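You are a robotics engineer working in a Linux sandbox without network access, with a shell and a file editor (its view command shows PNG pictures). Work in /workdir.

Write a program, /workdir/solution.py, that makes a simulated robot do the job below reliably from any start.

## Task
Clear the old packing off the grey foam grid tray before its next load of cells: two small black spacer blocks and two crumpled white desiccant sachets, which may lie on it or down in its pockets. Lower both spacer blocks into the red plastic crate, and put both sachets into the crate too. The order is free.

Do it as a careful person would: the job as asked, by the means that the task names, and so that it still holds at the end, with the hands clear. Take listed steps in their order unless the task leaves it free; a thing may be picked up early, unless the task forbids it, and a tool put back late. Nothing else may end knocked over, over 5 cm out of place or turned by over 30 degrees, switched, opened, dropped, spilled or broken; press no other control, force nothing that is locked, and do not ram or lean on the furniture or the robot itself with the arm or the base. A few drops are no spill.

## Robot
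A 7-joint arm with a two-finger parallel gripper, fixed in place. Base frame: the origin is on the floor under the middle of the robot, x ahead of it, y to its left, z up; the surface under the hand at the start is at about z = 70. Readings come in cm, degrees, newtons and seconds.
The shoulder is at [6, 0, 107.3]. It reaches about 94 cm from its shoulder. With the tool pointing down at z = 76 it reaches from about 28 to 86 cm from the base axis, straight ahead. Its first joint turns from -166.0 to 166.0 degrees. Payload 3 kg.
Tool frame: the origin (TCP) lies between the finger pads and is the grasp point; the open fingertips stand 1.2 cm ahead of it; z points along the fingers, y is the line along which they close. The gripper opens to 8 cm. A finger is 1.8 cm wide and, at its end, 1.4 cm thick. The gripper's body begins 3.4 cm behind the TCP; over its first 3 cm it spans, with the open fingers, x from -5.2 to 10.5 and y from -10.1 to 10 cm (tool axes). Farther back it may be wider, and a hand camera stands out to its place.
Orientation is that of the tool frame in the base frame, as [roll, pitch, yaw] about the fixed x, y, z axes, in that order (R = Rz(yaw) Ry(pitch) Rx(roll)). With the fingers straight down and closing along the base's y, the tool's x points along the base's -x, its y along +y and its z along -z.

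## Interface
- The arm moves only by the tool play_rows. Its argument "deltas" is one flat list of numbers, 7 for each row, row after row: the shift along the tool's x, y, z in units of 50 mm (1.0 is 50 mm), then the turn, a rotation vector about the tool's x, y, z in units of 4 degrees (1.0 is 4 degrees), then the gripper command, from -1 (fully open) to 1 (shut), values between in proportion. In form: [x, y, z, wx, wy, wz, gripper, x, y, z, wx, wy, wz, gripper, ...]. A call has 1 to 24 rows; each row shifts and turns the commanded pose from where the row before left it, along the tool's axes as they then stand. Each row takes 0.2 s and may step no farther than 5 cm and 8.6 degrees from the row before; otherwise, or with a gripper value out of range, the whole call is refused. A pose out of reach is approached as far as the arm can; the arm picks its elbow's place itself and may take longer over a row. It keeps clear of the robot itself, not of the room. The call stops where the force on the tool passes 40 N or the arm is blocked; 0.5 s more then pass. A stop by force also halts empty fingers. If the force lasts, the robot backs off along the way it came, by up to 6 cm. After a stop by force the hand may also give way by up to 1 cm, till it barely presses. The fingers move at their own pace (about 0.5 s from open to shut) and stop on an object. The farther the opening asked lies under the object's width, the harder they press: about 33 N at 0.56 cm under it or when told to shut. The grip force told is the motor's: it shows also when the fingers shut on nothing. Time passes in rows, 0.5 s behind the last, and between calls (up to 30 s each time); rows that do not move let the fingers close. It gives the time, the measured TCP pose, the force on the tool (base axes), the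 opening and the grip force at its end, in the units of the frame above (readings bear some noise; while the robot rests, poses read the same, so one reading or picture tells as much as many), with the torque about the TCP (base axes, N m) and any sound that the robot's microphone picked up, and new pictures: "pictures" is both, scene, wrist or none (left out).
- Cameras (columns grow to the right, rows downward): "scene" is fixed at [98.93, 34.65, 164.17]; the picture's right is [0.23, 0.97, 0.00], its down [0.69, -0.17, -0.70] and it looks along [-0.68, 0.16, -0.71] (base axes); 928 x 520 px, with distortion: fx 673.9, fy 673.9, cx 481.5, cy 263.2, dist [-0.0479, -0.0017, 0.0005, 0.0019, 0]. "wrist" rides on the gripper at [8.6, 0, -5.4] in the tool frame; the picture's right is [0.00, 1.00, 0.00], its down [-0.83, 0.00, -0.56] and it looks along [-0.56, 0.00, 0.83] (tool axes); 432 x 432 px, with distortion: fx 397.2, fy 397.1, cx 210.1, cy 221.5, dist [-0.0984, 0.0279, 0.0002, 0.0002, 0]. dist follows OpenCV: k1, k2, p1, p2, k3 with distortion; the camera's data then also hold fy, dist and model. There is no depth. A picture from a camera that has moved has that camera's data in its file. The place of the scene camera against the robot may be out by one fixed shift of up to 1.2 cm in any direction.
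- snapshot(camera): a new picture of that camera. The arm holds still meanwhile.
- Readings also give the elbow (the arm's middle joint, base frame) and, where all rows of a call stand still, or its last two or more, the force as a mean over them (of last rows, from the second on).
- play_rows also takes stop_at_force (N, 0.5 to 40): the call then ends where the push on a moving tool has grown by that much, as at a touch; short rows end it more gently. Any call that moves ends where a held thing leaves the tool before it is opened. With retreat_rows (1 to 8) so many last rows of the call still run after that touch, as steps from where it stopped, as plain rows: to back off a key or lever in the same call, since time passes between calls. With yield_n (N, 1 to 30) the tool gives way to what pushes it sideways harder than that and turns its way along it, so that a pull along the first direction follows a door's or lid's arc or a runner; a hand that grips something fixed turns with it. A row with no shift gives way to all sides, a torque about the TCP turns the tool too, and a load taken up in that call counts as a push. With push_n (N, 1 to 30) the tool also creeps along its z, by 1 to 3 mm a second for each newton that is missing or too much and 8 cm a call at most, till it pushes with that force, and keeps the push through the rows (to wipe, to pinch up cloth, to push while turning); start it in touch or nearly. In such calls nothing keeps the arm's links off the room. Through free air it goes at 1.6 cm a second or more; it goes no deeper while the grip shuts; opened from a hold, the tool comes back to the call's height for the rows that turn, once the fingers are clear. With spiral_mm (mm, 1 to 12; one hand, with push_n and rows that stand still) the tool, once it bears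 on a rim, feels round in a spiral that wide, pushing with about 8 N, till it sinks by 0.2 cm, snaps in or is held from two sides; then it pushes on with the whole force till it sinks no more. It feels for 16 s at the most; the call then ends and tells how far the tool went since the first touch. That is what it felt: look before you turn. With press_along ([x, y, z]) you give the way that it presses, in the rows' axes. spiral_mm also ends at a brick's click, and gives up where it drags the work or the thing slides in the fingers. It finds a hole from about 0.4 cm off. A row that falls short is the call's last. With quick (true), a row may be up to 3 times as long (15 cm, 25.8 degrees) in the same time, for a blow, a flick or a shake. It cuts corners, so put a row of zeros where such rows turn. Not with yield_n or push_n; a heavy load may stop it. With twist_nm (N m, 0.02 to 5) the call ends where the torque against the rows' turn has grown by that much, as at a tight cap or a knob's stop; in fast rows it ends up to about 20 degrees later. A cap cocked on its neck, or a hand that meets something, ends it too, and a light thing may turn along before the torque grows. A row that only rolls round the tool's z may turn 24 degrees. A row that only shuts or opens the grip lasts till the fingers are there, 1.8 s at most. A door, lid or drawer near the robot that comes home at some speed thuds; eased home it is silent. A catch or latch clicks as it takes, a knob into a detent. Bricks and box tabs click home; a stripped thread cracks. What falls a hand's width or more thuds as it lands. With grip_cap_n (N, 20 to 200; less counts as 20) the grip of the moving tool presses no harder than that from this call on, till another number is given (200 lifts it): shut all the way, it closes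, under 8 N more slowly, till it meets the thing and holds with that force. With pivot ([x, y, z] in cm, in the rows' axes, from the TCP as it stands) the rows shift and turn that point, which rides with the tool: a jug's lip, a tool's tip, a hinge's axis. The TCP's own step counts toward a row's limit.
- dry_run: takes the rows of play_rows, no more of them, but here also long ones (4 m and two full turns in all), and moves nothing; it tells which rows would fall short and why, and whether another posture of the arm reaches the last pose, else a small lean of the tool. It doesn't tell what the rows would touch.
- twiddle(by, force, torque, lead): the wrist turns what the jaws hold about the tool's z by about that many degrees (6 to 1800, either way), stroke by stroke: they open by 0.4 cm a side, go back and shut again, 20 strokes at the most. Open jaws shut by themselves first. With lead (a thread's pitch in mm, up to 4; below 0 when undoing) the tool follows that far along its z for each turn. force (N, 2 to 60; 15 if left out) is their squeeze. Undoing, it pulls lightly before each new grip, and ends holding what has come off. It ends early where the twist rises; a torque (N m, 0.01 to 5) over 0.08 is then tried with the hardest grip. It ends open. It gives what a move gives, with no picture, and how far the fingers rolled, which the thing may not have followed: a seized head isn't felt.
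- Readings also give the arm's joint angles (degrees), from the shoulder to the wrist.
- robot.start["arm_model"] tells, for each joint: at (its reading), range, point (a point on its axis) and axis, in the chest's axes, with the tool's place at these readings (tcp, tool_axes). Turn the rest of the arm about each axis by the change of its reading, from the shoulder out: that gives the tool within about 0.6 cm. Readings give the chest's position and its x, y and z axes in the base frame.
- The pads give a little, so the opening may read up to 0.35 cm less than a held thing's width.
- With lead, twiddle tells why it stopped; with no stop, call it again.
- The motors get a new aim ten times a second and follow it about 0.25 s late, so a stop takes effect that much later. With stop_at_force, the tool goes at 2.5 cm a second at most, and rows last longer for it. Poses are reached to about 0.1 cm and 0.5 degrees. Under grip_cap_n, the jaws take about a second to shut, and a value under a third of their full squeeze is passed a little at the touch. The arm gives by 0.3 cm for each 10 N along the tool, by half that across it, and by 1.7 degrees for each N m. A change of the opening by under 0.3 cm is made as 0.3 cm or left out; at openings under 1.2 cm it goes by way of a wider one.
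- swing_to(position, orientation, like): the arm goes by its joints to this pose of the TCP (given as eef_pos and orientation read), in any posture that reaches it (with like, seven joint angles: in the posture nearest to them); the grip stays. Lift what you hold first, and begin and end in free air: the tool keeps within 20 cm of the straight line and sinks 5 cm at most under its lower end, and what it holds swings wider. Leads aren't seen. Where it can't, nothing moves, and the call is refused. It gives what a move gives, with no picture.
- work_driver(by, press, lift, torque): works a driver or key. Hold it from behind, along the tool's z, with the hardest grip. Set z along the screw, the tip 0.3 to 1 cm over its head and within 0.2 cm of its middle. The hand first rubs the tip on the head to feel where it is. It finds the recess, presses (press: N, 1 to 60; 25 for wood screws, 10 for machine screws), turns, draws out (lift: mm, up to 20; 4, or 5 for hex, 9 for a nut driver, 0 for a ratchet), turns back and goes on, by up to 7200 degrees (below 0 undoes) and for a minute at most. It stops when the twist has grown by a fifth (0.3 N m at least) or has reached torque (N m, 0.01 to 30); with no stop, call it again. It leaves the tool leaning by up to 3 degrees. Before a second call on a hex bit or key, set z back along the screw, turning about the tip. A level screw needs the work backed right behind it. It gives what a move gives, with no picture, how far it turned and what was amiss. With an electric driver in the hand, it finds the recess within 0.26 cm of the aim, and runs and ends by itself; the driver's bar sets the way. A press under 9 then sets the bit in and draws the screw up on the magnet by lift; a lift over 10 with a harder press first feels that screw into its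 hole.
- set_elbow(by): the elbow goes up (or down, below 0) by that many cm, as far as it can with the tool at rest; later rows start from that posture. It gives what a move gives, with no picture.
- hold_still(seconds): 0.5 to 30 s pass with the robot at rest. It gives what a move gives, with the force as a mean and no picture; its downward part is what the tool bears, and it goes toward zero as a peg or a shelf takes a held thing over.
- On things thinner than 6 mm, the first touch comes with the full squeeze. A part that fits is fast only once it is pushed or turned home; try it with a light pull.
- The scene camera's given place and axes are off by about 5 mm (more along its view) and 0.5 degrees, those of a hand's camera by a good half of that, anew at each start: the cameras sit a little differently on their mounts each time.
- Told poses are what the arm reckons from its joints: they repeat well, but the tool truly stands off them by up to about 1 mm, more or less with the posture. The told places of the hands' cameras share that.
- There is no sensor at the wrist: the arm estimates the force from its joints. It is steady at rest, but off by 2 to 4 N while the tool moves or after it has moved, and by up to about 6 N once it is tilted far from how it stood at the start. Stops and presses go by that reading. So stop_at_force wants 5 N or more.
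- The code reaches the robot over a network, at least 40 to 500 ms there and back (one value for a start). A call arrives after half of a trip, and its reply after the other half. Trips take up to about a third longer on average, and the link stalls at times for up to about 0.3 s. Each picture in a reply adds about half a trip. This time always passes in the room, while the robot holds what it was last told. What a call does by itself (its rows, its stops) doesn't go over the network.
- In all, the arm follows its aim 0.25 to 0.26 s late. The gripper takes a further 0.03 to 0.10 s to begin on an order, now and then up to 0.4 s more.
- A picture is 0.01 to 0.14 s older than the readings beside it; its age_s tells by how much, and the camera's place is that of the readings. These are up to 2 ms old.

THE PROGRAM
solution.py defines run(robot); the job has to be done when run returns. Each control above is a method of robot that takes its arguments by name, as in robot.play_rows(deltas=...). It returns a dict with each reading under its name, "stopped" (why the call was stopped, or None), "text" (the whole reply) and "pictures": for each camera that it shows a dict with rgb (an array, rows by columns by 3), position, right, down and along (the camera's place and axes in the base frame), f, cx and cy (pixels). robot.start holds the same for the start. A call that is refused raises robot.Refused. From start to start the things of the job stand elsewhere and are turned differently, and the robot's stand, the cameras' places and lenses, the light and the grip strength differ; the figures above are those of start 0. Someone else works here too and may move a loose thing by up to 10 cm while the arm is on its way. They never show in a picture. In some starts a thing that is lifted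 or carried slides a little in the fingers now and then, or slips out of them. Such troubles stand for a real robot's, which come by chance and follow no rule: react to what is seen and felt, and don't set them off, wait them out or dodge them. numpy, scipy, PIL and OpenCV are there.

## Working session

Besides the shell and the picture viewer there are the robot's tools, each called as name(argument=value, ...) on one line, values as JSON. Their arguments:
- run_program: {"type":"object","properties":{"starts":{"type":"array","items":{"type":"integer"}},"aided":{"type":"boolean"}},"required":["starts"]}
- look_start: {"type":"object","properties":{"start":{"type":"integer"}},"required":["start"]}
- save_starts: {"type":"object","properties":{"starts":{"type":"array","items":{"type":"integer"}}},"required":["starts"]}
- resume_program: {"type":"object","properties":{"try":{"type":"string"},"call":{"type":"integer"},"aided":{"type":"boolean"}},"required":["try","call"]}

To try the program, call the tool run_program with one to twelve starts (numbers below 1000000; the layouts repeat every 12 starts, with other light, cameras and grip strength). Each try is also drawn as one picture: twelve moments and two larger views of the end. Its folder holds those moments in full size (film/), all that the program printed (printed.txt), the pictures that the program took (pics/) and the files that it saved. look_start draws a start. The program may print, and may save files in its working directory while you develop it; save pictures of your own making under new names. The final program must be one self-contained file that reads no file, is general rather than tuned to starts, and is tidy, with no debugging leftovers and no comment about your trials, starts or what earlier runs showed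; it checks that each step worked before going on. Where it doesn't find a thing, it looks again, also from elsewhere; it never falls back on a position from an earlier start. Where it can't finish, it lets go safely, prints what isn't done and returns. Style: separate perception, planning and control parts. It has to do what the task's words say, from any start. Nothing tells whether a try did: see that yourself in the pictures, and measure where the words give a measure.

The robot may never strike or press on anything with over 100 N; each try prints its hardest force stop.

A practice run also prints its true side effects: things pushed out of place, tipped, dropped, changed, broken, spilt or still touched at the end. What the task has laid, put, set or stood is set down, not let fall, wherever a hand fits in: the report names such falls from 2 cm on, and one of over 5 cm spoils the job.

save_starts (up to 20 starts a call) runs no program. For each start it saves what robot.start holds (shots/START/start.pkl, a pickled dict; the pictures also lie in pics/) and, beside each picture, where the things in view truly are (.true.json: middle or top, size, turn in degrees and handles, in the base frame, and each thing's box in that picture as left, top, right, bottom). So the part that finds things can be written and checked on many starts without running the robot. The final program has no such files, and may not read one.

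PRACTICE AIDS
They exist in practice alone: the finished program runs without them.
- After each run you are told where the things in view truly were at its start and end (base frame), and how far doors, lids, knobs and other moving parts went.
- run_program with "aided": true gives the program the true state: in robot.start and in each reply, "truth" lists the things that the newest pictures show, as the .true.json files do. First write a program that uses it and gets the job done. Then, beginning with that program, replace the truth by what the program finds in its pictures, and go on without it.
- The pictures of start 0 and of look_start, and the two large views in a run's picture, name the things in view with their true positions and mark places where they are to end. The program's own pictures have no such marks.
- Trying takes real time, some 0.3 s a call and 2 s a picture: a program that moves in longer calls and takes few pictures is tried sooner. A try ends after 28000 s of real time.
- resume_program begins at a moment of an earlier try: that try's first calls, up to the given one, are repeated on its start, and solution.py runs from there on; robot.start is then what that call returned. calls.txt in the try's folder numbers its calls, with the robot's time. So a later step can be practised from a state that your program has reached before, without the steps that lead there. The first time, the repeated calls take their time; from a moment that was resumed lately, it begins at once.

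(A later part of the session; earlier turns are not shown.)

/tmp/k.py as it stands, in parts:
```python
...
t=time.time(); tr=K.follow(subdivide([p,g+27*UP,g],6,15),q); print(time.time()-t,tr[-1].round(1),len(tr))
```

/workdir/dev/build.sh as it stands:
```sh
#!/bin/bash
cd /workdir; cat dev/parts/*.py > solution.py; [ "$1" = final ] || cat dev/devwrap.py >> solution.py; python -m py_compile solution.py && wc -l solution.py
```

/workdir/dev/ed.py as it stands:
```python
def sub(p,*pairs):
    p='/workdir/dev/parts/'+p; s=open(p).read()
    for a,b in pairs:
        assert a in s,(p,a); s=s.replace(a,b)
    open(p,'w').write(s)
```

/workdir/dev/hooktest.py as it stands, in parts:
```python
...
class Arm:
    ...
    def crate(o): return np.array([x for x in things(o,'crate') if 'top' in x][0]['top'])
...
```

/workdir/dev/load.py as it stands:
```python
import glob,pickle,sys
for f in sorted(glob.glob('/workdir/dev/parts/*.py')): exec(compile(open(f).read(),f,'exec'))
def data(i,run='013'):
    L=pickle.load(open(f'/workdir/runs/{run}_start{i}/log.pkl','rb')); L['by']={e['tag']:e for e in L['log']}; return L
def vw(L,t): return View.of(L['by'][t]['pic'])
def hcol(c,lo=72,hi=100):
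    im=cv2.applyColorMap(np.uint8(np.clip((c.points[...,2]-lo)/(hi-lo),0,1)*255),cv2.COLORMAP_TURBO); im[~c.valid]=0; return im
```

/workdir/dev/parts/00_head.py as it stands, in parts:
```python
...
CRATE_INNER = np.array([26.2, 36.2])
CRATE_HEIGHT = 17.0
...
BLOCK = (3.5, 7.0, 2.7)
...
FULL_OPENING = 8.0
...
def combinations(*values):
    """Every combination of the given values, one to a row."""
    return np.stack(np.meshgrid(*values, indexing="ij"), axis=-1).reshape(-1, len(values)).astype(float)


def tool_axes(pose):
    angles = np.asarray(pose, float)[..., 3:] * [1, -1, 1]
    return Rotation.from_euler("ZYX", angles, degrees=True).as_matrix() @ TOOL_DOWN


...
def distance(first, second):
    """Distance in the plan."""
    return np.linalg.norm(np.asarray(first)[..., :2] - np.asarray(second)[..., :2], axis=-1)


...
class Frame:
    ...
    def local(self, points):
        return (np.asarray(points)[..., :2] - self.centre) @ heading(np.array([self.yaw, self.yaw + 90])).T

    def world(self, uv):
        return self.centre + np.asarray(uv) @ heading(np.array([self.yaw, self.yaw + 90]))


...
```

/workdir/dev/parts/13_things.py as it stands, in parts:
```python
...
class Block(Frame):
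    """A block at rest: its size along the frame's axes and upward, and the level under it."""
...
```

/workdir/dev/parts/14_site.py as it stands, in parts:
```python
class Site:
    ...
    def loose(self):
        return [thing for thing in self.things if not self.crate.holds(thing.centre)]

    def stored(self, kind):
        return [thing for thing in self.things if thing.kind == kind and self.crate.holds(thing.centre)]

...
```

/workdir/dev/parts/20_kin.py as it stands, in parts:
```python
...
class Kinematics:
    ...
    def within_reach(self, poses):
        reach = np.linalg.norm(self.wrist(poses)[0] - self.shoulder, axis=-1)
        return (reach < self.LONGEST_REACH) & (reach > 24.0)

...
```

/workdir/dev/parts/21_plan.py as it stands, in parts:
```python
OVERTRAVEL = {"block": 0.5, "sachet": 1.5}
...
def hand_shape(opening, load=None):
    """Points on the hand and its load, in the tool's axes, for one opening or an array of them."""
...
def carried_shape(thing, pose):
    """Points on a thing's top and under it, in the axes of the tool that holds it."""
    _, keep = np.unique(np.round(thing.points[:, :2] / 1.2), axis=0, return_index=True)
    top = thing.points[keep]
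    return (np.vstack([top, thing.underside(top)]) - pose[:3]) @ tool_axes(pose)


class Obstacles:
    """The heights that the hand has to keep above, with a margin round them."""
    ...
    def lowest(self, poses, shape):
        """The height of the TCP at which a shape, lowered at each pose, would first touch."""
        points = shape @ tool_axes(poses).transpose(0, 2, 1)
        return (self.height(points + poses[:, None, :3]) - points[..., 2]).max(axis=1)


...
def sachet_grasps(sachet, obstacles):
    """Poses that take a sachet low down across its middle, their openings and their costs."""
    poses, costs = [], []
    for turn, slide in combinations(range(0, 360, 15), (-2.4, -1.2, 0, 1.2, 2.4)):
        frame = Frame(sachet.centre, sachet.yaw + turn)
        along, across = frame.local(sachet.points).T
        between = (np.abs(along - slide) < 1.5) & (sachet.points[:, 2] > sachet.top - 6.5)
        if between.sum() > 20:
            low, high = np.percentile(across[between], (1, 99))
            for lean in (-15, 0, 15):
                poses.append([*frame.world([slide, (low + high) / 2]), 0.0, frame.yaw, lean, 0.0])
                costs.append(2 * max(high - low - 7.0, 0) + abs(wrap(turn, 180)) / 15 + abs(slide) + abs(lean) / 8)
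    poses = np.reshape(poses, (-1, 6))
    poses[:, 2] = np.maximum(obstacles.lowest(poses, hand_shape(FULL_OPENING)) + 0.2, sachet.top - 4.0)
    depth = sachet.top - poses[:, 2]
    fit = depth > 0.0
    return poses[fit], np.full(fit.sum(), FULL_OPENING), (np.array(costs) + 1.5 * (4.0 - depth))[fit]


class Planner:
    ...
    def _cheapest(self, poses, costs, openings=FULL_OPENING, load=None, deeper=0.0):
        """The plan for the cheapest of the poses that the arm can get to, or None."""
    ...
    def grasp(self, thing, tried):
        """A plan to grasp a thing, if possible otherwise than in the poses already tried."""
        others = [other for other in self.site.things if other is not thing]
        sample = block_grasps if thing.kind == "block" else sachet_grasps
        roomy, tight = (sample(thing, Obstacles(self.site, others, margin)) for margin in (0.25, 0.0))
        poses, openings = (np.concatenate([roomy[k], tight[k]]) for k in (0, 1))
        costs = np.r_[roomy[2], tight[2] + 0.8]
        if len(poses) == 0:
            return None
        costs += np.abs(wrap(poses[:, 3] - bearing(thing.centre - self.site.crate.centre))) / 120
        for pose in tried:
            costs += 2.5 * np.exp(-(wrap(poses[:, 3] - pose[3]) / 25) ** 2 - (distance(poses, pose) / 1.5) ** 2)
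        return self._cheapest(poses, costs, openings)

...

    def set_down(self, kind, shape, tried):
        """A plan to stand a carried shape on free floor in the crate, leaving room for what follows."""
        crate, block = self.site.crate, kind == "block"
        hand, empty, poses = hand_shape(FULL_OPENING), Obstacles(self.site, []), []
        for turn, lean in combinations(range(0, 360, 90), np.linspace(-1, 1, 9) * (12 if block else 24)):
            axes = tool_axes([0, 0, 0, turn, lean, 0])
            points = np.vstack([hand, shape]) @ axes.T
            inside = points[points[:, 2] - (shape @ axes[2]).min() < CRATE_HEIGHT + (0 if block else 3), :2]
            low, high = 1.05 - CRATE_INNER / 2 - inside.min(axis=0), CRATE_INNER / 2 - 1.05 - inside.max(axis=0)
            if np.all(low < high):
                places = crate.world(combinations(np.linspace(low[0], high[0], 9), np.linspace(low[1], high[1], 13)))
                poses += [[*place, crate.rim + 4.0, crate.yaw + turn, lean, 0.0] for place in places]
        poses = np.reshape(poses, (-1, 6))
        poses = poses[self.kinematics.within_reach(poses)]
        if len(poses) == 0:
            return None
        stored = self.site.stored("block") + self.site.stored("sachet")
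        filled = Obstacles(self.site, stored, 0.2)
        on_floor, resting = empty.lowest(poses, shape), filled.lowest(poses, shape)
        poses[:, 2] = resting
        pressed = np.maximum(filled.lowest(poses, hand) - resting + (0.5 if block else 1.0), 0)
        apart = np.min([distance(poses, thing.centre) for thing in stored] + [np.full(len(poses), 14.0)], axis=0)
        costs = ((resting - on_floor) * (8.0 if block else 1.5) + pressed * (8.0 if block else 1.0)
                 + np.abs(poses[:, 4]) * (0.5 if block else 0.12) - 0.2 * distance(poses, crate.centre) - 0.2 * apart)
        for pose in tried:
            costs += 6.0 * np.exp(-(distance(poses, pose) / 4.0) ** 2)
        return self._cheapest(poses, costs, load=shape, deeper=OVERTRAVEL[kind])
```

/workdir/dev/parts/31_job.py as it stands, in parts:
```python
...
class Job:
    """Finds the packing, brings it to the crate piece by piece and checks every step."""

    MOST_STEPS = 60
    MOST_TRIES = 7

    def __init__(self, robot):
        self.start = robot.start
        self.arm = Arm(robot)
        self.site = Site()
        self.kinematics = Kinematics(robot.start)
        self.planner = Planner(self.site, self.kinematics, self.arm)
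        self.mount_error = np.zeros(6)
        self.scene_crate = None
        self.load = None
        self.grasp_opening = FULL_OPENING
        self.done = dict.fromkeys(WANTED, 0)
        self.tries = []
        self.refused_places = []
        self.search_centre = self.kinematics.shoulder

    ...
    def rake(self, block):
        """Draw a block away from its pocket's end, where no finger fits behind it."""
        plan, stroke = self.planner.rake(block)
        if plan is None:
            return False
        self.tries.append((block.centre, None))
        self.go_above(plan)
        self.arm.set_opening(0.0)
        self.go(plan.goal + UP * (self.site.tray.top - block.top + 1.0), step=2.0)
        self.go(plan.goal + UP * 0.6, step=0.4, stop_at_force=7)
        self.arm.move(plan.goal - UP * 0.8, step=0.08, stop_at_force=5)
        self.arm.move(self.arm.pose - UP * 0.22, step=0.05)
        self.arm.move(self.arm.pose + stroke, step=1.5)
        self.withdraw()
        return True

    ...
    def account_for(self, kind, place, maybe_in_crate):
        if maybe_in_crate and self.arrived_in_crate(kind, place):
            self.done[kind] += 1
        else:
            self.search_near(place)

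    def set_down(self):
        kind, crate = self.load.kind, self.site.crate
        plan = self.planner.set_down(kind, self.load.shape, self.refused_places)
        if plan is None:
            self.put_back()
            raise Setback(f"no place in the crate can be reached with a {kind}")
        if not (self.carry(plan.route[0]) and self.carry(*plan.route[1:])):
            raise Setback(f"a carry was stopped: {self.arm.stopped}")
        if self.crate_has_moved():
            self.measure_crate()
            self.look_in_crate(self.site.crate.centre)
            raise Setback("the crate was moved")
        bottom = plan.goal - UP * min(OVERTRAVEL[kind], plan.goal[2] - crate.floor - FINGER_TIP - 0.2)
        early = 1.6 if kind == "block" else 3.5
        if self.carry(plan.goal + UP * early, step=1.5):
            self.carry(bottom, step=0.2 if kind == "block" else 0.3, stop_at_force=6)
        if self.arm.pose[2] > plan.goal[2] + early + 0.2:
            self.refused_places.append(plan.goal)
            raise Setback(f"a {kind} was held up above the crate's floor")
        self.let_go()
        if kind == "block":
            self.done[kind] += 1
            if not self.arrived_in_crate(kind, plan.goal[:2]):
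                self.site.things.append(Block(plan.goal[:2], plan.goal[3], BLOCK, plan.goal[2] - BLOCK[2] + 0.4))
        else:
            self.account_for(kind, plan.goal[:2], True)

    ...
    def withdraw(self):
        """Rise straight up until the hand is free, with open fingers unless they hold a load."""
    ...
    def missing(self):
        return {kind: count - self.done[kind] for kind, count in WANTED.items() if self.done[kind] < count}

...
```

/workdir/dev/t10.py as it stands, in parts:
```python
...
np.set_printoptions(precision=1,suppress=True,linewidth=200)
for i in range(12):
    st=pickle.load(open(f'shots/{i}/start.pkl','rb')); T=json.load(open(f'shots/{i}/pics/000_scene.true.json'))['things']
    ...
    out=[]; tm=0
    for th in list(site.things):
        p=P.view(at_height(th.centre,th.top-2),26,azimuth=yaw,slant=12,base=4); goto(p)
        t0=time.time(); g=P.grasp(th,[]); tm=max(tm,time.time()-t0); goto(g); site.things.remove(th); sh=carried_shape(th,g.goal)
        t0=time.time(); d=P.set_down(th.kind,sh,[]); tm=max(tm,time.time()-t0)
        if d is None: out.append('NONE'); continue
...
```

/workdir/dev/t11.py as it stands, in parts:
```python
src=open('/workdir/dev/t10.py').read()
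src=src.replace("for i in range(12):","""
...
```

View /workdir/runs/021_start7/film.png

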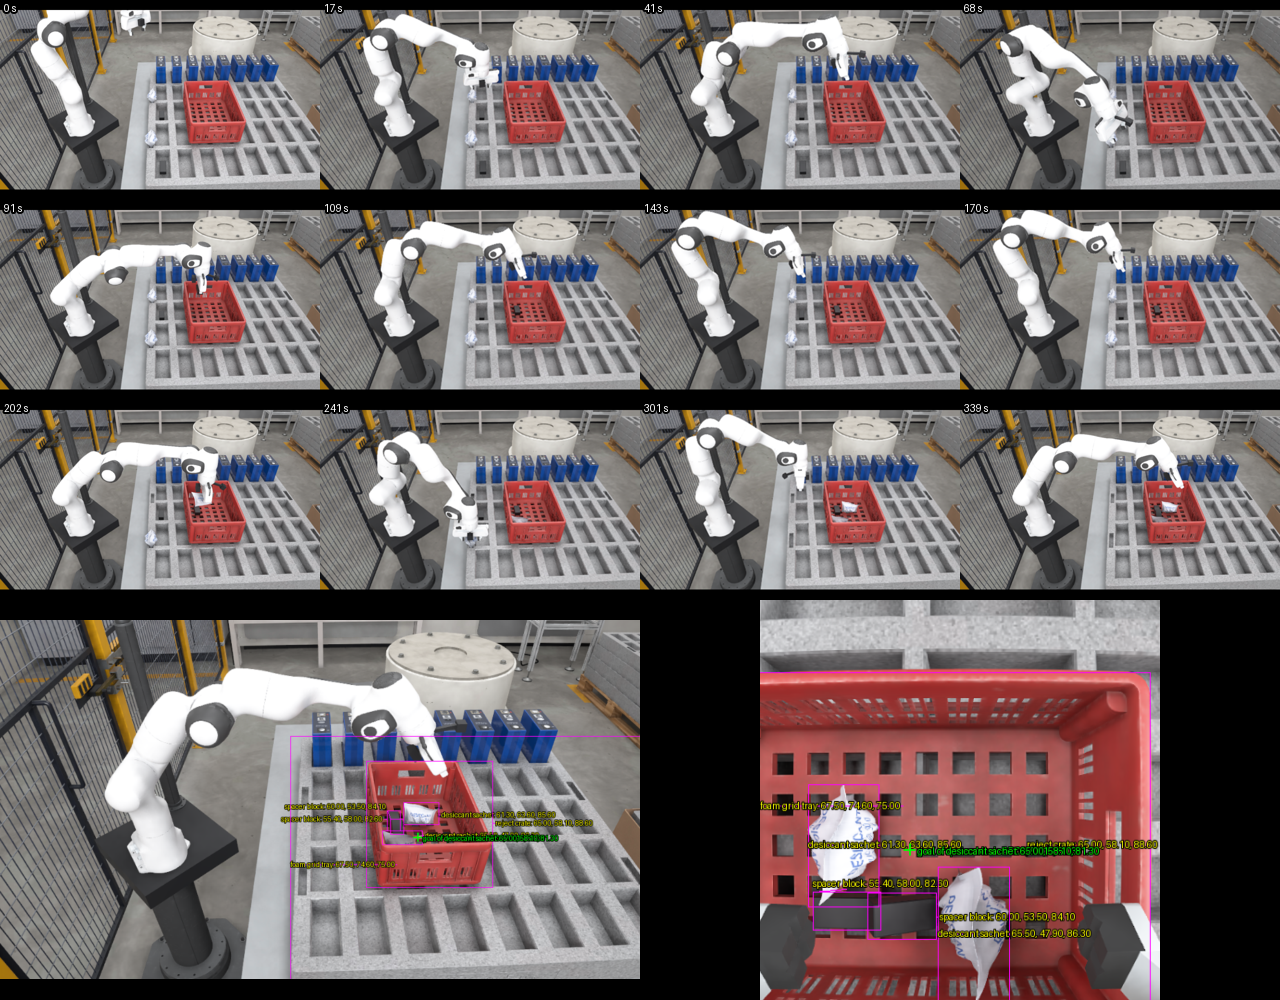

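```bash
cd /workdir; for r in 0 2 6 11; do echo == $r; grep -E -B3 'left the tool' runs/021_start$r/trace.txt | grep -E '^   |set_down =' | sed -E 's/ F\[[^]]*\]//; s/the held.*//' | cut -c1-110; grep -A14 'left the tool' runs/021_start$r/trace.txt | grep take_in | cut -c1-150; done
```

```text
== 0
   73 t122.6 n4  [48.51, 31.32, 76.78] [-134.    0.] w6.96 
< set_down = Plan([ 41.3  73.5  84.  224.8  -9.    0. ],8.0,z 101.5) 
   74 t124.9 n7  [48.5, 31.22, 101.47] [-134.    0.] w2.04 stopped in row 7: 
< take_in = None [Block([48.5 31.4],46,(3.5, 7.0, 2.7),74.5,0.70),Sachet([33.9 37.6],127,top 85.3),Block([47.9 65.6],46,(3.5, 7.0, 2.7),81.4,0.67),Sac
== 2
   74 t133.9 n4  [26.95, 44.27, 76.69] [44. -0.] w6.95 
< set_down = Plan([ 62.9  49.6  83.6 -45.2   0.    0. ],8.0,z 101.2) 
   75 t135.8 n7  [26.88, 44.2, 90.12] [44.  0.] w0.0 stopped in row 4: 
   96 t177.6 n17  [62.81, 49.61, 101.29] [-45.  -0.] w6.95 
   98 t180.0 n11  [62.92, 49.63, 91.7] [-45.  -0.] w0.0 stopped in row 7: 
< take_in = None [Block([27.8 44.7],49,(3.5, 7.0, 2.7),74.4,0.73),Sachet([14.  49.1],54,top 85.8),Block([56.6 15.9],45,(3.5, 7.0, 2.7),74.4,0.72),Sach
< take_in = None [Block([27.8 44.7],49,(3.5, 7.0, 2.7),74.4,0.73),Sachet([14.  49.1],54,top 85.8),Sachet([41.  22.1],114,top 86.2)] clutter 0
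< take_in = None [Block([62.9 49.6],133,(3.5, 7.0, 2.7),81.3,0.70),Block([27.8 44.7],49,(3.5, 7.0, 2.7),74.4,0.73),Sachet([14.  49.1],54,top 85.8),Sac
== 6
   49 t88.3 n4  [50.04, 5.21, 76.66] [45.  0.] w6.97 
< set_down = Plan([58.9 48.7 83.6 44.8  0.   0. ],8.0,z 101.2) 
   50 t90.8 n7  [50.05, 5.34, 96.28] [45. -0.] w0.0 stopped in row 6: 
< take_in = None [Block([50.2  5.2],45,(3.5, 7.0, 2.7),74.4,0.75),Sachet([36.5 10.1],58,top 85.8),Block([20.6 34.9],45,(3.5, 7.0, 2.7),74.4,0.79),Sach
== 11
   49 t89.6 n4  [40.59, -31.71, 76.66] [0. 0.] w6.97 
< set_down = Plan([77.5  6.4 83.6 -0.2  0.   0. ],8.0,z 101.2) 
   50 t92.2 n7  [40.58, -31.64, 98.82] [ 0. -0.] w0.0 stopped in row 7: 
   92 t184.1 n4  [40.52, 10.02, 76.67] [180.  -0.] w6.97 
< set_down = Plan([ 63.8  -7.2  83.6 179.8   0.    0. ],8.0,z 101.2) 
   93 t186.0 n7  [40.51, 10.03, 91.86] [-180.   -1.] w0.0 stopped in row 5: 
< take_in = None [Block([ 40.7 -31.5],-3,(3.5, 7.0, 2.7),74.3,0.70),Sachet([ 34.1 -17.8],175,top 85.0),Block([40.6  9.9],0,(3.5, 7.0, 2.7),74.3,0.76),
< take_in = None [Block([40.5  9.8],0,(3.5, 7.0, 2.7),74.3,0.76),Sachet([34.8 23.3],79,top 88.1),Block([76.1  6.4],0,(3.5, 7.0, 2.7),81.2,0.79),Sachet
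```

```bash
cd /workdir; python - <<'E'
exec(open('dev/ed.py').read())
sub('21_plan.py',
('''    def set_down(self, kind, shape, tried):
        """A plan to stand a carried shape on free floor in the crate, leaving room for what follows."""
''','''    def set_down(self, kind, shape, tried, blocks_follow):
        """A plan to stand a carried shape in the crate: on free floor if there is any, leaving room for what follows."""
'''),
('''        poses = np.reshape(poses, (-1, 6))
        poses = poses[self.kinematics.within_reach(poses)]
''','''                poses += [[*other.centre, crate.rim + 4.0, crate.yaw + turn, 0.0, 0.0] for other in blocks if lean == 0
                          and np.all((low - 0.4 < crate.local(other.centre)) & (crate.local(other.centre) < high + 0.4))]
        poses = np.reshape(poses, (-1, 6))
        poses = poses[self.kinematics.within_reach(poses)]
'''),
('''        crate, block = self.site.crate, kind == "block"
''','''        crate, block, blocks = self.site.crate, kind == "block", self.site.stored("block")
'''),
('stored = self.site.stored("block") + self.site.stored("sachet")','stored = blocks + self.site.stored("sachet")'),
('''        for pose in tried:
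            costs += 6.0''','''        for other in blocks if block else []:
            costs -= 10.0 * (distance(poses, other.centre) < 0.5)
        if blocks_follow and not block:
            costs -= 0.6 * distance(poses, self.kinematics.shoulder)
        for pose in tried:
            costs += 6.0'''))
sub('31_job.py',
('self.load.shape, self.refused_places)','self.load.shape, self.refused_places, "block" in self.missing())'),
('''            self.withdraw()
            self.account_for(kind, place, self.site''','''            self.slips += 1
            if self.slips <= self.MOST_CHANCE_SLIPS:
                self.tries.pop()
            self.withdraw()
            self.account_for(kind, place, self.site'''),
('''        self.tries = []
''','''        self.tries = []
        self.slips = 0
'''),
('''    MOST_TRIES = 7
''','''    MOST_TRIES = 7
    MOST_CHANCE_SLIPS = 3
'''))
s=open('dev/t10.py').read()
s=s.replace("P.set_down(th.kind,sh,[])","P.set_down(th.kind,sh,[],any(t.kind=='block' for t in site.loose()))").replace("for th in list(site.things):","for th in [list(site.things)[k] for k in eval(sys.argv[1])][:] if not (order:=0) else []:").replace("for i in range(12):","for i in eval(sys.argv[2]):")
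open('dev/t10.py','w').write(s)
E
dev/build.sh; python dev/t10.py "(0,2,1,3)" "(0,3,7,9,2)" & python dev/t10.py "(2,3,0,1)" "(0,3,7,9,2)" > /tmp/o.txt; wait; cat /tmp/o.txt
```

```text
1481 solution.py
0 b z76.8 az0>[-6.8 -6.8]z83.6 t180 l0| s z81.9 az-90>[-4.5  2.3]z86.3 t270 l-12| b z76.8 az-180>[-6.8 -6.8]z86.3 t0 l0| s z83.3 az90>[-0.  -6.8]z87.6 t90 l-18| 0.7
3 b z76.8 az0>[-6.8 -6.8]z83.6 t180 l0| s z81.9 az-90>[-2.8  6.8]z86.3 t270 l-12| b z76.8 az-180>[-1.3 -6.9]z83.8 t-0 l-6| s z83.3 az90>[-6.  -1.1]z88.5 t90 l-6| 0.5
7 b z76.8 az0>[-6.8 -6.8]z83.6 t180 l0| s z81.9 az-90>[-0.3  5.7]z86.2 t270 l-12| b z76.8 az-180>[-6.8 -6.8]z86.3 t0 l0| s z83.3 az90>[ 1.1 -6.9]z88.1 t-90 l18| 0.6
9 b z76.8 az0>[-6.8 -6.8]z83.6 t180 l0| s z81.9 az-90>[-3.7  6.8]z86.2 t270 l-12| b z76.8 az-180>[-0.9 -6.8]z84.0 t0 l-9| s z83.3 az90>[-6.8 -6.8]z102.3 t90 l0| 0.6
2 b z76.8 az0>[ -1.8 -11.8]z83.6 t-90 l0| s z81.9 az-90>[5.6 5.7]z86.4 t90 l18| b z76.8 az-180>[-6.8  1.1]z83.6 t-0 l0| s z83.3 az90>[-1.8 11.5]z86.5 t0 l0| 0.5
0 s z81.9 az-90>[-2.  -6.8]z86.3 t270 l-12| s z83.3 az90>[-5.2  4.6]z87.3 t90 l-12| b z76.8 az0>[-6.8 -6.8]z91.5 t180 l0| b z76.8 az-180>[-6.8 -6.8]z91.5 t0 l0| 0.6
3 s z81.9 az-90>[ 0.6 -6.8]z86.2 t90 l12| s z83.3 az90>[-1.7  6.9]z88.0 t90 l-18| b z76.8 az0>[-7.3 -2.3]z88.7 t180 l6| b z76.8 az-180>[-7.1 -2.3]z86.4 t0 l3| 0.6
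7 s z81.9 az-90>[-0.3  5.7]z86.2 t270 l-12| s z83.3 az90>[ 1.1 -6.9]z88.1 t-90 l18| b z76.8 az0>[-6.8 -2.3]z83.6 t180 l0| b z76.8 az-180>[-7.1 -2.3]z86.4 t-0 l3| 0.6
9 s z81.9 az-90>[-0.3 -6.8]z86.2 t270 l-12| s z83.3 az90>[-1.7  6.9]z88.0 t90 l-18| b z76.8 az0>[-6.8 -1.1]z89.5 t180 l0| b z76.8 az-180>[-6.8 -1.1]z86.3 t0 l0| 0.6
2 s z81.9 az-90>[ 5.2 -6.8]z86.0 t90 l12| s z83.3 az90>[5.2 6.9]z88.0 t-90 l18| b z76.8 az0>[-6.8 -0. ]z83.6 t180 l0| b z76.8 az-180>[ -1.4 -12.6]z83.9 t-270 l9| 0.6
```

```bash
cd /workdir; python - <<'E'
s=open('dev/parts/21_plan.py').read()
a=s.index('    def set_down(')
s=s[:a]+'''    def crate_poses(self, shape, most_lean, extra):
        """Poses, over a grid and some extra places, in which the hand and its load fit between the crate's walls."""
        crate, poses = self.site.crate, []
        for turn, lean in combinations(range(0, 360, 90), np.linspace(-most_lean, most_lean, 9)):
            axes = tool_axes([0, 0, 0, turn, lean, 0])
            points = hand_shape(FULL_OPENING, shape) @ axes.T
            inside = points[points[:, 2] < CRATE_HEIGHT + min((shape @ axes[2]).min() + 1.0, -2.0), :2]
            low, high = 1.05 - CRATE_INNER / 2 - inside.min(axis=0), CRATE_INNER / 2 - 1.05 - inside.max(axis=0)
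            if np.all(low < high):
                grid = combinations(np.linspace(low[0], high[0], 9), np.linspace(low[1], high[1], 13))
                places = crate.world(np.vstack([grid, *[np.clip(crate.local(place), low, high) for place in extra]]))
                poses += [[*place, crate.rim + 4.0, crate.yaw + turn, lean, 0.0] for place in places]
        poses = np.reshape(poses, (-1, 6))
        return poses[self.kinematics.within_reach(poses)]

    def set_down(self, kind, shape, avoid):
        """A plan to stand a carried shape in the crate, on free floor if there is any, away from places to avoid."""
        crate, block, blocks = self.site.crate, kind == "block", self.site.stored("block")
        poses = self.crate_poses(shape, 12 if block else 24, [other.centre for other in blocks])
        if len(poses) == 0:
            return None
        stored = blocks + self.site.stored("sachet")
        filled = Obstacles(self.site, stored, 0.2)
        on_floor, resting = Obstacles(self.site, []).lowest(poses, shape), filled.lowest(poses, shape)
        poses[:, 2] = resting
        pressed = np.maximum(filled.lowest(poses, hand_shape(FULL_OPENING)) - resting + (0.5 if block else 1.0), 0)
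        apart = np.min([distance(poses, thing.centre) for thing in stored] + [np.full(len(poses), 14.0)], axis=0)
        costs = ((resting - on_floor) * (8.0 if block else 1.5) + pressed * (8.0 if block else 1.0)
                 + np.abs(poses[:, 4]) * (0.5 if block else 0.12) - 0.2 * distance(poses, crate.centre) - 0.2 * apart)
        for other in blocks if block else []:
            costs -= 10.0 * (distance(poses, other.centre) < 0.8)
        for place, radius in avoid:
            costs += 8.0 * np.maximum(1 - (distance(poses, place) / radius) ** 2, 0)
        fit = resting < crate.rim - 2.0
        return self._cheapest(poses[fit], costs[fit], load=shape, deeper=OVERTRAVEL[kind]) if fit.any() else None

    def room_for_block(self):
        """The place that the next block would take in the crate, as one to avoid."""
        block = Block(np.zeros(2), 0.0, BLOCK, 0.4 - BLOCK[2])
        plan = self.set_down("block", carried_shape(block, np.zeros(6)), [])
        return [] if plan is None else [(plan.goal, 12.0)]


'''
open('dev/parts/21_plan.py','w').write(s)
exec(open('dev/ed.py').read())
sub('31_job.py',
('''        plan = self.planner.set_down(kind, self.load.shape, self.refused_places, "block" in self.missing())
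''','''        reserved = self.planner.room_for_block() if kind == "sachet" and "block" in self.missing() else []
        plan = self.planner.set_down(kind, self.load.shape, self.refused_places + reserved)
'''),
('self.refused_places.append(plan.goal)','self.refused_places.append((plan.goal, 6.0))'))
s=open('dev/t10.py').read()
s=s.replace("P.set_down(th.kind,sh,[],any(t.kind=='block' for t in site.loose()))","P.set_down(th.kind,sh,P.room_for_block() if th.kind=='sachet' and any(t.kind=='block' for t in site.loose()) else [])")
open('dev/t10.py','w').write(s)
E
dev/build.sh; python dev/t10.py "(0,2,1,3)" "(0,3,7,9)" & python dev/t10.py "(0,1,2,3)" "(0,3,7,9)" > /tmp/o.txt; wait; cat /tmp/o.txt;  python dev/t10.py "(2,0,1,3)" "(0,3,7,9)"
```

```text
1490 solution.py
0 b z76.8 az0>[-6.8 -6.8]z83.6 t180 l0| s z81.9 az-90>[-4.5  6.8]z86.8 t270 l-18| b z76.8 az-180>[-6.8 -6.8]z86.3 t0 l0| s z83.3 az90>[ 0.2 -6.8]z87.6 t90 l-18| 0.6
3 b z76.8 az0>[-6.8 -6.8]z83.6 t180 l0| s z81.9 az-90>[ 0.6 -6.8]z88.9 t90 l12| b z76.8 az-180>[-6.8  6.8]z83.6 t-0 l0| s z83.3 az90>[-6.7 -0. ]z87.5 t90 l0| 0.5
7 b z76.8 az0>[-6.8  6.8]z83.6 t180 l0| s z81.9 az-90>[-0.6  1.1]z86.2 t270 l-12| b z76.8 az-180>[-7.3  2.3]z86.5 t0 l6| s z83.3 az90>[-6.8 -6.8]z86.7 t90 l0| 0.5
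9 b z76.8 az0>[-6.8 -6.8]z83.6 t180 l0| s z81.9 az-90>[-4.7 -6.8]z87.8 t270 l0| b z76.8 az-180>[-6.4  6.9]z83.8 t-0 l-3| s z83.3 az90>[-6.5  1.1]z88.4 t90 l0| 0.5
0 b z76.8 az0>[-6.8 -6.8]z83.6 t180 l0| b z76.8 az-180>[-5.3  3.4]z84.0 t-0 l-9| s z81.9 az-90>[-6.5 -4.6]z88.0 t270 l0| s z83.3 az90>[ 2.  -6.9]z90.1 t-90 l24| 0.6
3 b z76.8 az0>[-6.8 -6.8]z83.6 t180 l0| b z76.8 az-180>[-6.8  6.8]z83.6 t-0 l0| s z81.9 az-90>[-6.5 -0. ]z86.6 t270 l0| s z83.3 az90>[ 2.2 -6.8]z88.0 t-90 l18| 0.5
7 b z76.8 az0>[-6.8  6.8]z83.6 t180 l0| b z76.8 az-180>[-6.8 -6.8]z83.6 t0 l0| s z81.9 az-90>[-6.6 -0. ]z86.3 t270 l0| s z83.3 az90>[ 1.1 -6.9]z88.1 t-90 l18| 0.5
9 b z76.8 az0>[-6.8 -6.8]z83.6 t180 l0| b z76.8 az-180>[-6.8  4.6]z83.6 t0 l0| s z81.9 az-90>[-6.5 -1.1]z87.2 t270 l0| s z83.3 az90>[ 1.1 -6.9]z88.1 t-90 l18| 0.6
0 s z81.9 az-90>[-4.5  6.8]z86.8 t270 l-18| b z76.8 az0>[-6.8 -6.8]z83.6 t180 l0| b z76.8 az-180>[-6.8 -6.8]z86.3 t0 l0| s z83.3 az90>[ 0.2 -6.8]z87.6 t90 l-18| 0.5
3 s z81.9 az-90>[-6.   6.8]z85.8 t270 l-6| b z76.8 az0>[-6.8 -6.8]z83.6 t180 l0| b z76.8 az-180>[-1.3 -6.9]z83.8 t-0 l-6| s z83.3 az90>[-5.8 -1.1]z88.7 t90 l0| 0.6
7 s z81.9 az-90>[-6.6 -6.8]z85.1 t270 l0| b z76.8 az0>[-6.8  6.8]z83.6 t180 l0| b z76.8 az-180>[-6.8  6.8]z86.3 t-0 l0| s z83.3 az90>[1.1 6.8]z88.1 t-90 l18| 0.5
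9 s z81.9 az-90>[-6.   6.8]z85.7 t270 l-6| b z76.8 az0>[-6.8 -6.8]z83.6 t180 l0| b z76.8 az-180>[-6.8 -6.8]z86.3 t0 l0| s z83.3 az90>[ 1.1 -6.9]z88.1 t-90 l18| 0.5
```

run_program(starts=[20,21,22,23,24,25,26,27,28,29,30,31])

```text
start 20: the program ran to its end; ended at 352 s after 160 calls; force stops 0; side effects: none; picture: runs/022_start20/film.png
truly, at the start (base frame, cm): spacer block middle [22.5, 36.7, 75.7], turned 45.0 degrees; reject crate top [50.9, 50.9, 81.3], turned 135.0 degrees; spacer block middle [52.0, 7.2, 75.7], turned 45.0 degrees; desiccant sachet middle [36.2, 13.8, 82.2], turned 45.0 degrees; desiccant sachet middle [7.9, 41.8, 82.9], turned 45.0 degrees
truly, at the end (base frame, cm): spacer block middle [41.2, 50.6, 82.6], turned 44.0 degrees; reject crate top [50.7, 51.1, 81.3], turned 135.0 degrees; spacer block middle [60.8, 50.8, 82.6], turned 45.0 degrees; desiccant sachet middle [50.5, 40.3, 85.6], turned 134.0 degrees; desiccant sachet middle [43.5, 60.0, 86.3], turned 57.0 degrees; reject crate middle [50.7, 51.1, 88.6], turned 135.0 degrees
1x a block was moved; 1x Done: both spacer blocks and both sachets are

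start 21: the program ran to its end; ended at 237 s after 133 calls; force stops 0; side effects: none; picture: runs/022_start21/film.png
truly, at the start (base frame, cm): spacer block middle [24.2, 55.5, 75.7], turned 45.0 degrees; reject crate top [52.5, 69.8, 81.3], turned 135.0 degrees; spacer block middle [53.6, 26.1, 75.7], turned 45.0 degrees; desiccant sachet middle [37.8, 32.7, 82.2], turned 45.0 degrees; desiccant sachet middle [9.5, 60.7, 82.9], turned 45.0 degrees
truly, at the end (base frame, cm): spacer block middle [52.6, 60.3, 82.6], turned 45.0 degrees; reject crate top [52.5, 69.9, 81.3], turned 135.0 degrees; spacer block middle [44.6, 68.3, 82.6], turned 45.0 degrees; desiccant sachet middle [58.2, 65.8, 85.6], turned 135.0 degrees; desiccant sachet middle [44.4, 69.5, 89.0], turned 129.0 degrees; reject crate middle [52.5, 69.9, 88.6], turned 135.0 degrees; foam grid tray middle [55.0, 86.4, 75.0], turned 45.0 degrees
1x Done: both spacer blocks and both sachets are

start 22: the program ran to its end; ended at 313 s after 153 calls; force stops 0; side effects: none; picture: runs/022_start22/film.png
truly, at the start (base frame, cm): spacer block middle [29.6, 36.0, 75.7], turned 45.0 degrees; spacer block middle [59.1, 6.5, 75.7], turned 45.0 degrees; desiccant sachet middle [43.3, 13.1, 82.2], turned 45.0 degrees; desiccant sachet middle [15.0, 41.1, 82.9], turned 45.0 degrees
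truly, at the end (base frame, cm): spacer block middle [57.6, 40.1, 82.6], turned 45.0 degrees; reject crate top [57.9, 50.3, 81.3], turned 135.0 degrees; spacer block middle [50.8, 60.1, 82.6], turned 135.0 degrees; desiccant sachet middle [67.7, 43.2, 85.6], turned 54.0 degrees; desiccant sachet middle [49.5, 50.4, 86.3], turned 150.0 degrees; reject crate middle [57.9, 50.3, 88.6], turned 135.0 degrees; foam grid tray middle [60.4, 66.9, 75.0], turned 45.0 degrees
1x a block slipped out of the fingers; 1x Done: both spacer blocks and both sachets are

start 23: the program ran to its end; ended at 270 s after 152 calls; force stops 1, the hardest at 40 N; side effects: none; picture: runs/022_start23/film.png
truly, at the start (base frame, cm): spacer block middle [40.6, 10.0, 75.7], turned 0.0 degrees; reject crate top [70.7, 0.0, 81.3], turned 90.0 degrees; spacer block middle [40.6, -31.7, 75.7], turned 0.0 degrees; desiccant sachet middle [34.1, -15.8, 82.2], turned 0.0 degrees; desiccant sachet middle [33.8, 24.0, 82.9], turned 0.0 degrees
truly, at the end (base frame, cm): spacer block middle [63.7, -7.0, 82.6], turned 1.0 degrees; reject crate top [70.7, 0.1, 81.3], turned 90.0 degrees; spacer block middle [76.9, 6.6, 82.6], turned 0.0 degrees; desiccant sachet middle [72.7, -11.6, 85.6], turned -3.0 degrees; desiccant sachet middle [68.9, 11.0, 86.3], turned -15.0 degrees; reject crate middle [70.7, 0.1, 88.6], turned 90.0 degrees; foam grid tray middle [84.2, 10.1, 75.0], turned 0.0 degrees
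1x a block is not where it was seen; 1x shut to 0.0 cm on a sachet; 1x Done: both spacer blocks and both sachets are

start 24: the program ran to its end; ended at 319 s after 140 calls; force stops 0; side effects: none; picture: runs/022_start24/film.png
truly, at the start (base frame, cm): spacer block middle [19.0, 60.7, 75.7], turned 45.0 degrees; reject crate top [47.4, 75.0, 81.3], turned 135.0 degrees; spacer block middle [48.5, 31.2, 75.7], turned 45.0 degrees; desiccant sachet middle [32.7, 37.9, 82.2], turned 45.0 degrees; desiccant sachet middle [4.3, 65.9, 82.9], turned 45.0 degrees
truly, at the end (base frame, cm): spacer block middle [47.0, 64.6, 82.6], turned 46.0 degrees; reject crate top [47.3, 75.1, 81.3], turned 135.0 degrees; spacer block middle [40.3, 74.1, 82.6], turned 45.0 degrees; desiccant sachet middle [45.9, 66.5, 88.3], turned -49.0 degrees; desiccant sachet middle [41.2, 74.9, 89.0], turned 134.0 degrees; reject crate middle [47.3, 75.1, 88.6], turned 135.0 degrees; foam grid tray middle [49.8, 91.6, 75.0], turned 45.0 degrees
1x Done: both spacer blocks and both sachets are

start 25: the program ran to its end; ended at 256 s after 133 calls; force stops 0; side effects: none; picture: runs/022_start25/film.png
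truly, at the start (base frame, cm): spacer block middle [26.8, 33.8, 75.7], turned 45.0 degrees; reject crate top [55.2, 48.1, 81.3], turned 135.0 degrees; spacer block middle [56.3, 4.4, 75.7], turned 45.0 degrees; desiccant sachet middle [40.4, 11.0, 82.2], turned 45.0 degrees; desiccant sachet middle [12.1, 39.0, 82.9], turned 45.0 degrees; reject crate middle [55.2, 48.1, 88.6], turned 135.0 degrees
truly, at the end (base frame, cm): spacer block middle [54.8, 37.8, 82.6], turned 45.0 degrees; reject crate top [55.1, 48.2, 81.3], turned 135.0 degrees; spacer block middle [55.3, 57.7, 82.6], turned 45.0 degrees; desiccant sachet middle [64.7, 41.3, 85.6], turned 42.0 degrees; desiccant sachet middle [45.7, 53.9, 86.3], turned 60.0 degrees; reject crate middle [55.1, 48.2, 88.6], turned 135.0 degrees; foam grid tray middle [57.6, 64.7, 75.0], turned 45.0 degrees
1x Done: both spacer blocks and both sachets are

start 26: the program ran to its end; ended at 302 s after 164 calls; force stops 0; side effects: desiccant sachet was let fall 3 cm into its place; picture: runs/022_start26/film.png
truly, at the start (base frame, cm): spacer block middle [27.3, 45.4, 75.7], turned 45.0 degrees; reject crate top [55.7, 59.6, 81.3], turned 135.0 degrees; spacer block middle [56.8, 15.9, 75.7], turned 45.0 degrees; desiccant sachet middle [40.9, 22.5, 82.2], turned 45.0 degrees; desiccant sachet middle [12.6, 50.5, 82.9], turned 45.0 degrees
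truly, at the end (base frame, cm): spacer block middle [46.7, 65.9, 82.6], turned 135.0 degrees; spacer block middle [62.8, 49.6, 82.6], turned -45.0 degrees; desiccant sachet middle [56.1, 62.6, 85.6], turned 135.0 degrees; desiccant sachet middle [55.0, 50.9, 83.9], turned -71.0 degrees; reject crate middle [55.5, 59.7, 88.6], turned 135.0 degrees; foam grid tray middle [58.1, 76.3, 75.0], turned 45.0 degrees
1x a block was moved; 1x Done: both spacer blocks and both sachets are

start 27: the program ran to its end; ended at 278 s after 146 calls; force stops 0; side effects: none; picture: runs/022_start27/film.png
truly, at the start (base frame, cm): spacer block middle [21.3, 56.6, 75.7], turned 45.0 degrees; reject crate top [49.7, 70.8, 81.3], turned 135.0 degrees; spacer block middle [50.7, 27.1, 75.7], turned 45.0 degrees; desiccant sachet middle [34.9, 33.8, 82.2], turned 45.0 degrees; desiccant sachet middle [6.6, 61.8, 82.9], turned 45.0 degrees
truly, at the end (base frame, cm): spacer block middle [49.6, 61.4, 82.6], turned 45.0 degrees; reject crate top [49.6, 70.9, 81.3], turned 135.0 degrees; spacer block middle [40.7, 70.1, 82.6], turned -134.0 degrees; desiccant sachet middle [54.5, 67.6, 85.6], turned -40.0 degrees; desiccant sachet middle [45.8, 76.9, 86.3], turned 158.0 degrees; reject crate middle [49.6, 70.9, 88.6], turned 135.0 degrees; foam grid tray middle [52.1, 87.5, 75.0], turned 45.0 degrees
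1x a block was moved; 1x Done: both spacer blocks and both sachets are

start 28: the program ran to its end; ended at 296 s after 158 calls; force stops 0; side effects: none; picture: runs/022_start28/film.png
truly, at the start (base frame, cm): spacer block middle [22.5, 50.1, 75.7], turned 45.0 degrees; reject crate top [50.9, 64.3, 81.3], turned 135.0 degrees; spacer block middle [52.0, 20.6, 75.7], turned 45.0 degrees; desiccant sachet middle [36.2, 27.3, 82.2], turned 45.0 degrees; desiccant sachet middle [7.9, 55.3, 82.9], turned 45.0 degrees
truly, at the end (base frame, cm): spacer block middle [41.3, 64.5, 82.6], turned 45.0 degrees; reject crate top [50.8, 64.4, 81.3], turned 135.0 degrees; spacer block middle [50.7, 54.3, 82.6], turned 45.0 degrees; desiccant sachet middle [58.7, 57.3, 85.6], turned 50.0 degrees; desiccant sachet middle [47.7, 70.6, 86.3], turned -33.0 degrees; reject crate middle [50.8, 64.4, 88.6], turned 135.0 degrees; foam grid tray middle [53.4, 81.0, 75.0], turned 45.0 degrees
1x a block slipped out of the fingers; 1x Done: both spacer blocks and both sachets are

start 29: the program ran to its end; ended at 245 s after 133 calls; force stops 0; side effects: none; picture: runs/022_start29/film.png
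truly, at the start (base frame, cm): spacer block middle [20.6, 41.8, 75.7], turned 45.0 degrees; reject crate top [49.0, 56.1, 81.3], turned 135.0 degrees; spacer block middle [50.1, 12.3, 75.7], turned 45.0 degrees; desiccant sachet middle [34.3, 19.0, 82.2], turned 45.0 degrees; desiccant sachet middle [6.0, 47.0, 82.9], turned 45.0 degrees
truly, at the end (base frame, cm): spacer block middle [49.1, 46.6, 82.6], turned 45.0 degrees; reject crate top [49.0, 56.1, 81.3], turned 135.0 degrees; spacer block middle [42.0, 65.8, 82.6], turned 135.0 degrees; desiccant sachet middle [45.3, 57.0, 85.6], turned 50.0 degrees; desiccant sachet middle [57.9, 56.2, 86.3], turned -29.0 degrees; reject crate middle [49.0, 56.1, 88.6], turned 135.0 degrees; foam grid tray middle [51.5, 72.7, 75.0], turned 45.0 degrees
1x Done: both spacer blocks and both sachets are

start 30: the program ran to its end; ended at 333 s after 157 calls; force stops 0; side effects: desiccant sachet was let fall 2 cm into its place; picture: runs/022_start30/film.png
truly, at the start (base frame, cm): spacer block middle [20.6, 34.8, 75.7], turned 45.0 degrees; reject crate top [49.0, 49.0, 81.3], turned 135.0 degrees; spacer block middle [50.1, 5.3, 75.7], turned 45.0 degrees; desiccant sachet middle [34.3, 11.9, 82.2], turned 45.0 degrees; desiccant sachet middle [6.0, 39.9, 82.9], turned 45.0 degrees; reject crate middle [49.0, 49.0, 88.6], turned 135.0 degrees
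truly, at the end (base frame, cm): spacer block middle [39.4, 48.7, 82.6], turned 44.0 degrees; reject crate top [48.9, 49.1, 81.3], turned 135.0 degrees; spacer block middle [59.0, 48.7, 82.6], turned 44.0 degrees; desiccant sachet middle [55.4, 39.2, 85.6], turned 20.0 degrees; desiccant sachet middle [41.7, 58.1, 86.3], turned 62.0 degrees; reject crate middle [48.9, 49.1, 88.6], turned 135.0 degrees; foam grid tray middle [51.4, 65.7, 75.0], turned 45.0 degrees
1x a block was moved; 1x shut to 0.0 cm on a sachet; 1x Done: both spacer blocks and both sachets are

start 31: the program ran to its end; ended at 239 s after 134 calls; force stops 0; side effects: none; picture: runs/022_start31/film.png
truly, at the start (base frame, cm): spacer block middle [36.7, 43.7, 75.7], turned 45.0 degrees; reject crate top [65.1, 58.0, 81.3], turned 135.0 degrees; spacer block middle [66.2, 14.3, 75.7], turned 45.0 degrees; desiccant sachet middle [50.3, 20.9, 82.2], turned 45.0 degrees; desiccant sachet middle [22.0, 48.9, 82.9], turned 45.0 degrees
truly, at the end (base frame, cm): spacer block middle [55.4, 58.2, 82.6], turned 45.0 degrees; reject crate top [65.0, 58.1, 81.3], turned 135.0 degrees; spacer block middle [65.2, 48.6, 82.6], turned -135.0 degrees; desiccant sachet middle [71.0, 54.6, 85.6], turned 144.0 degrees; desiccant sachet middle [61.0, 53.7, 86.3], turned 153.0 degrees; reject crate middle [65.0, 58.1, 88.6], turned 135.0 degrees
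1x Done: both spacer blocks and both sachets are
```

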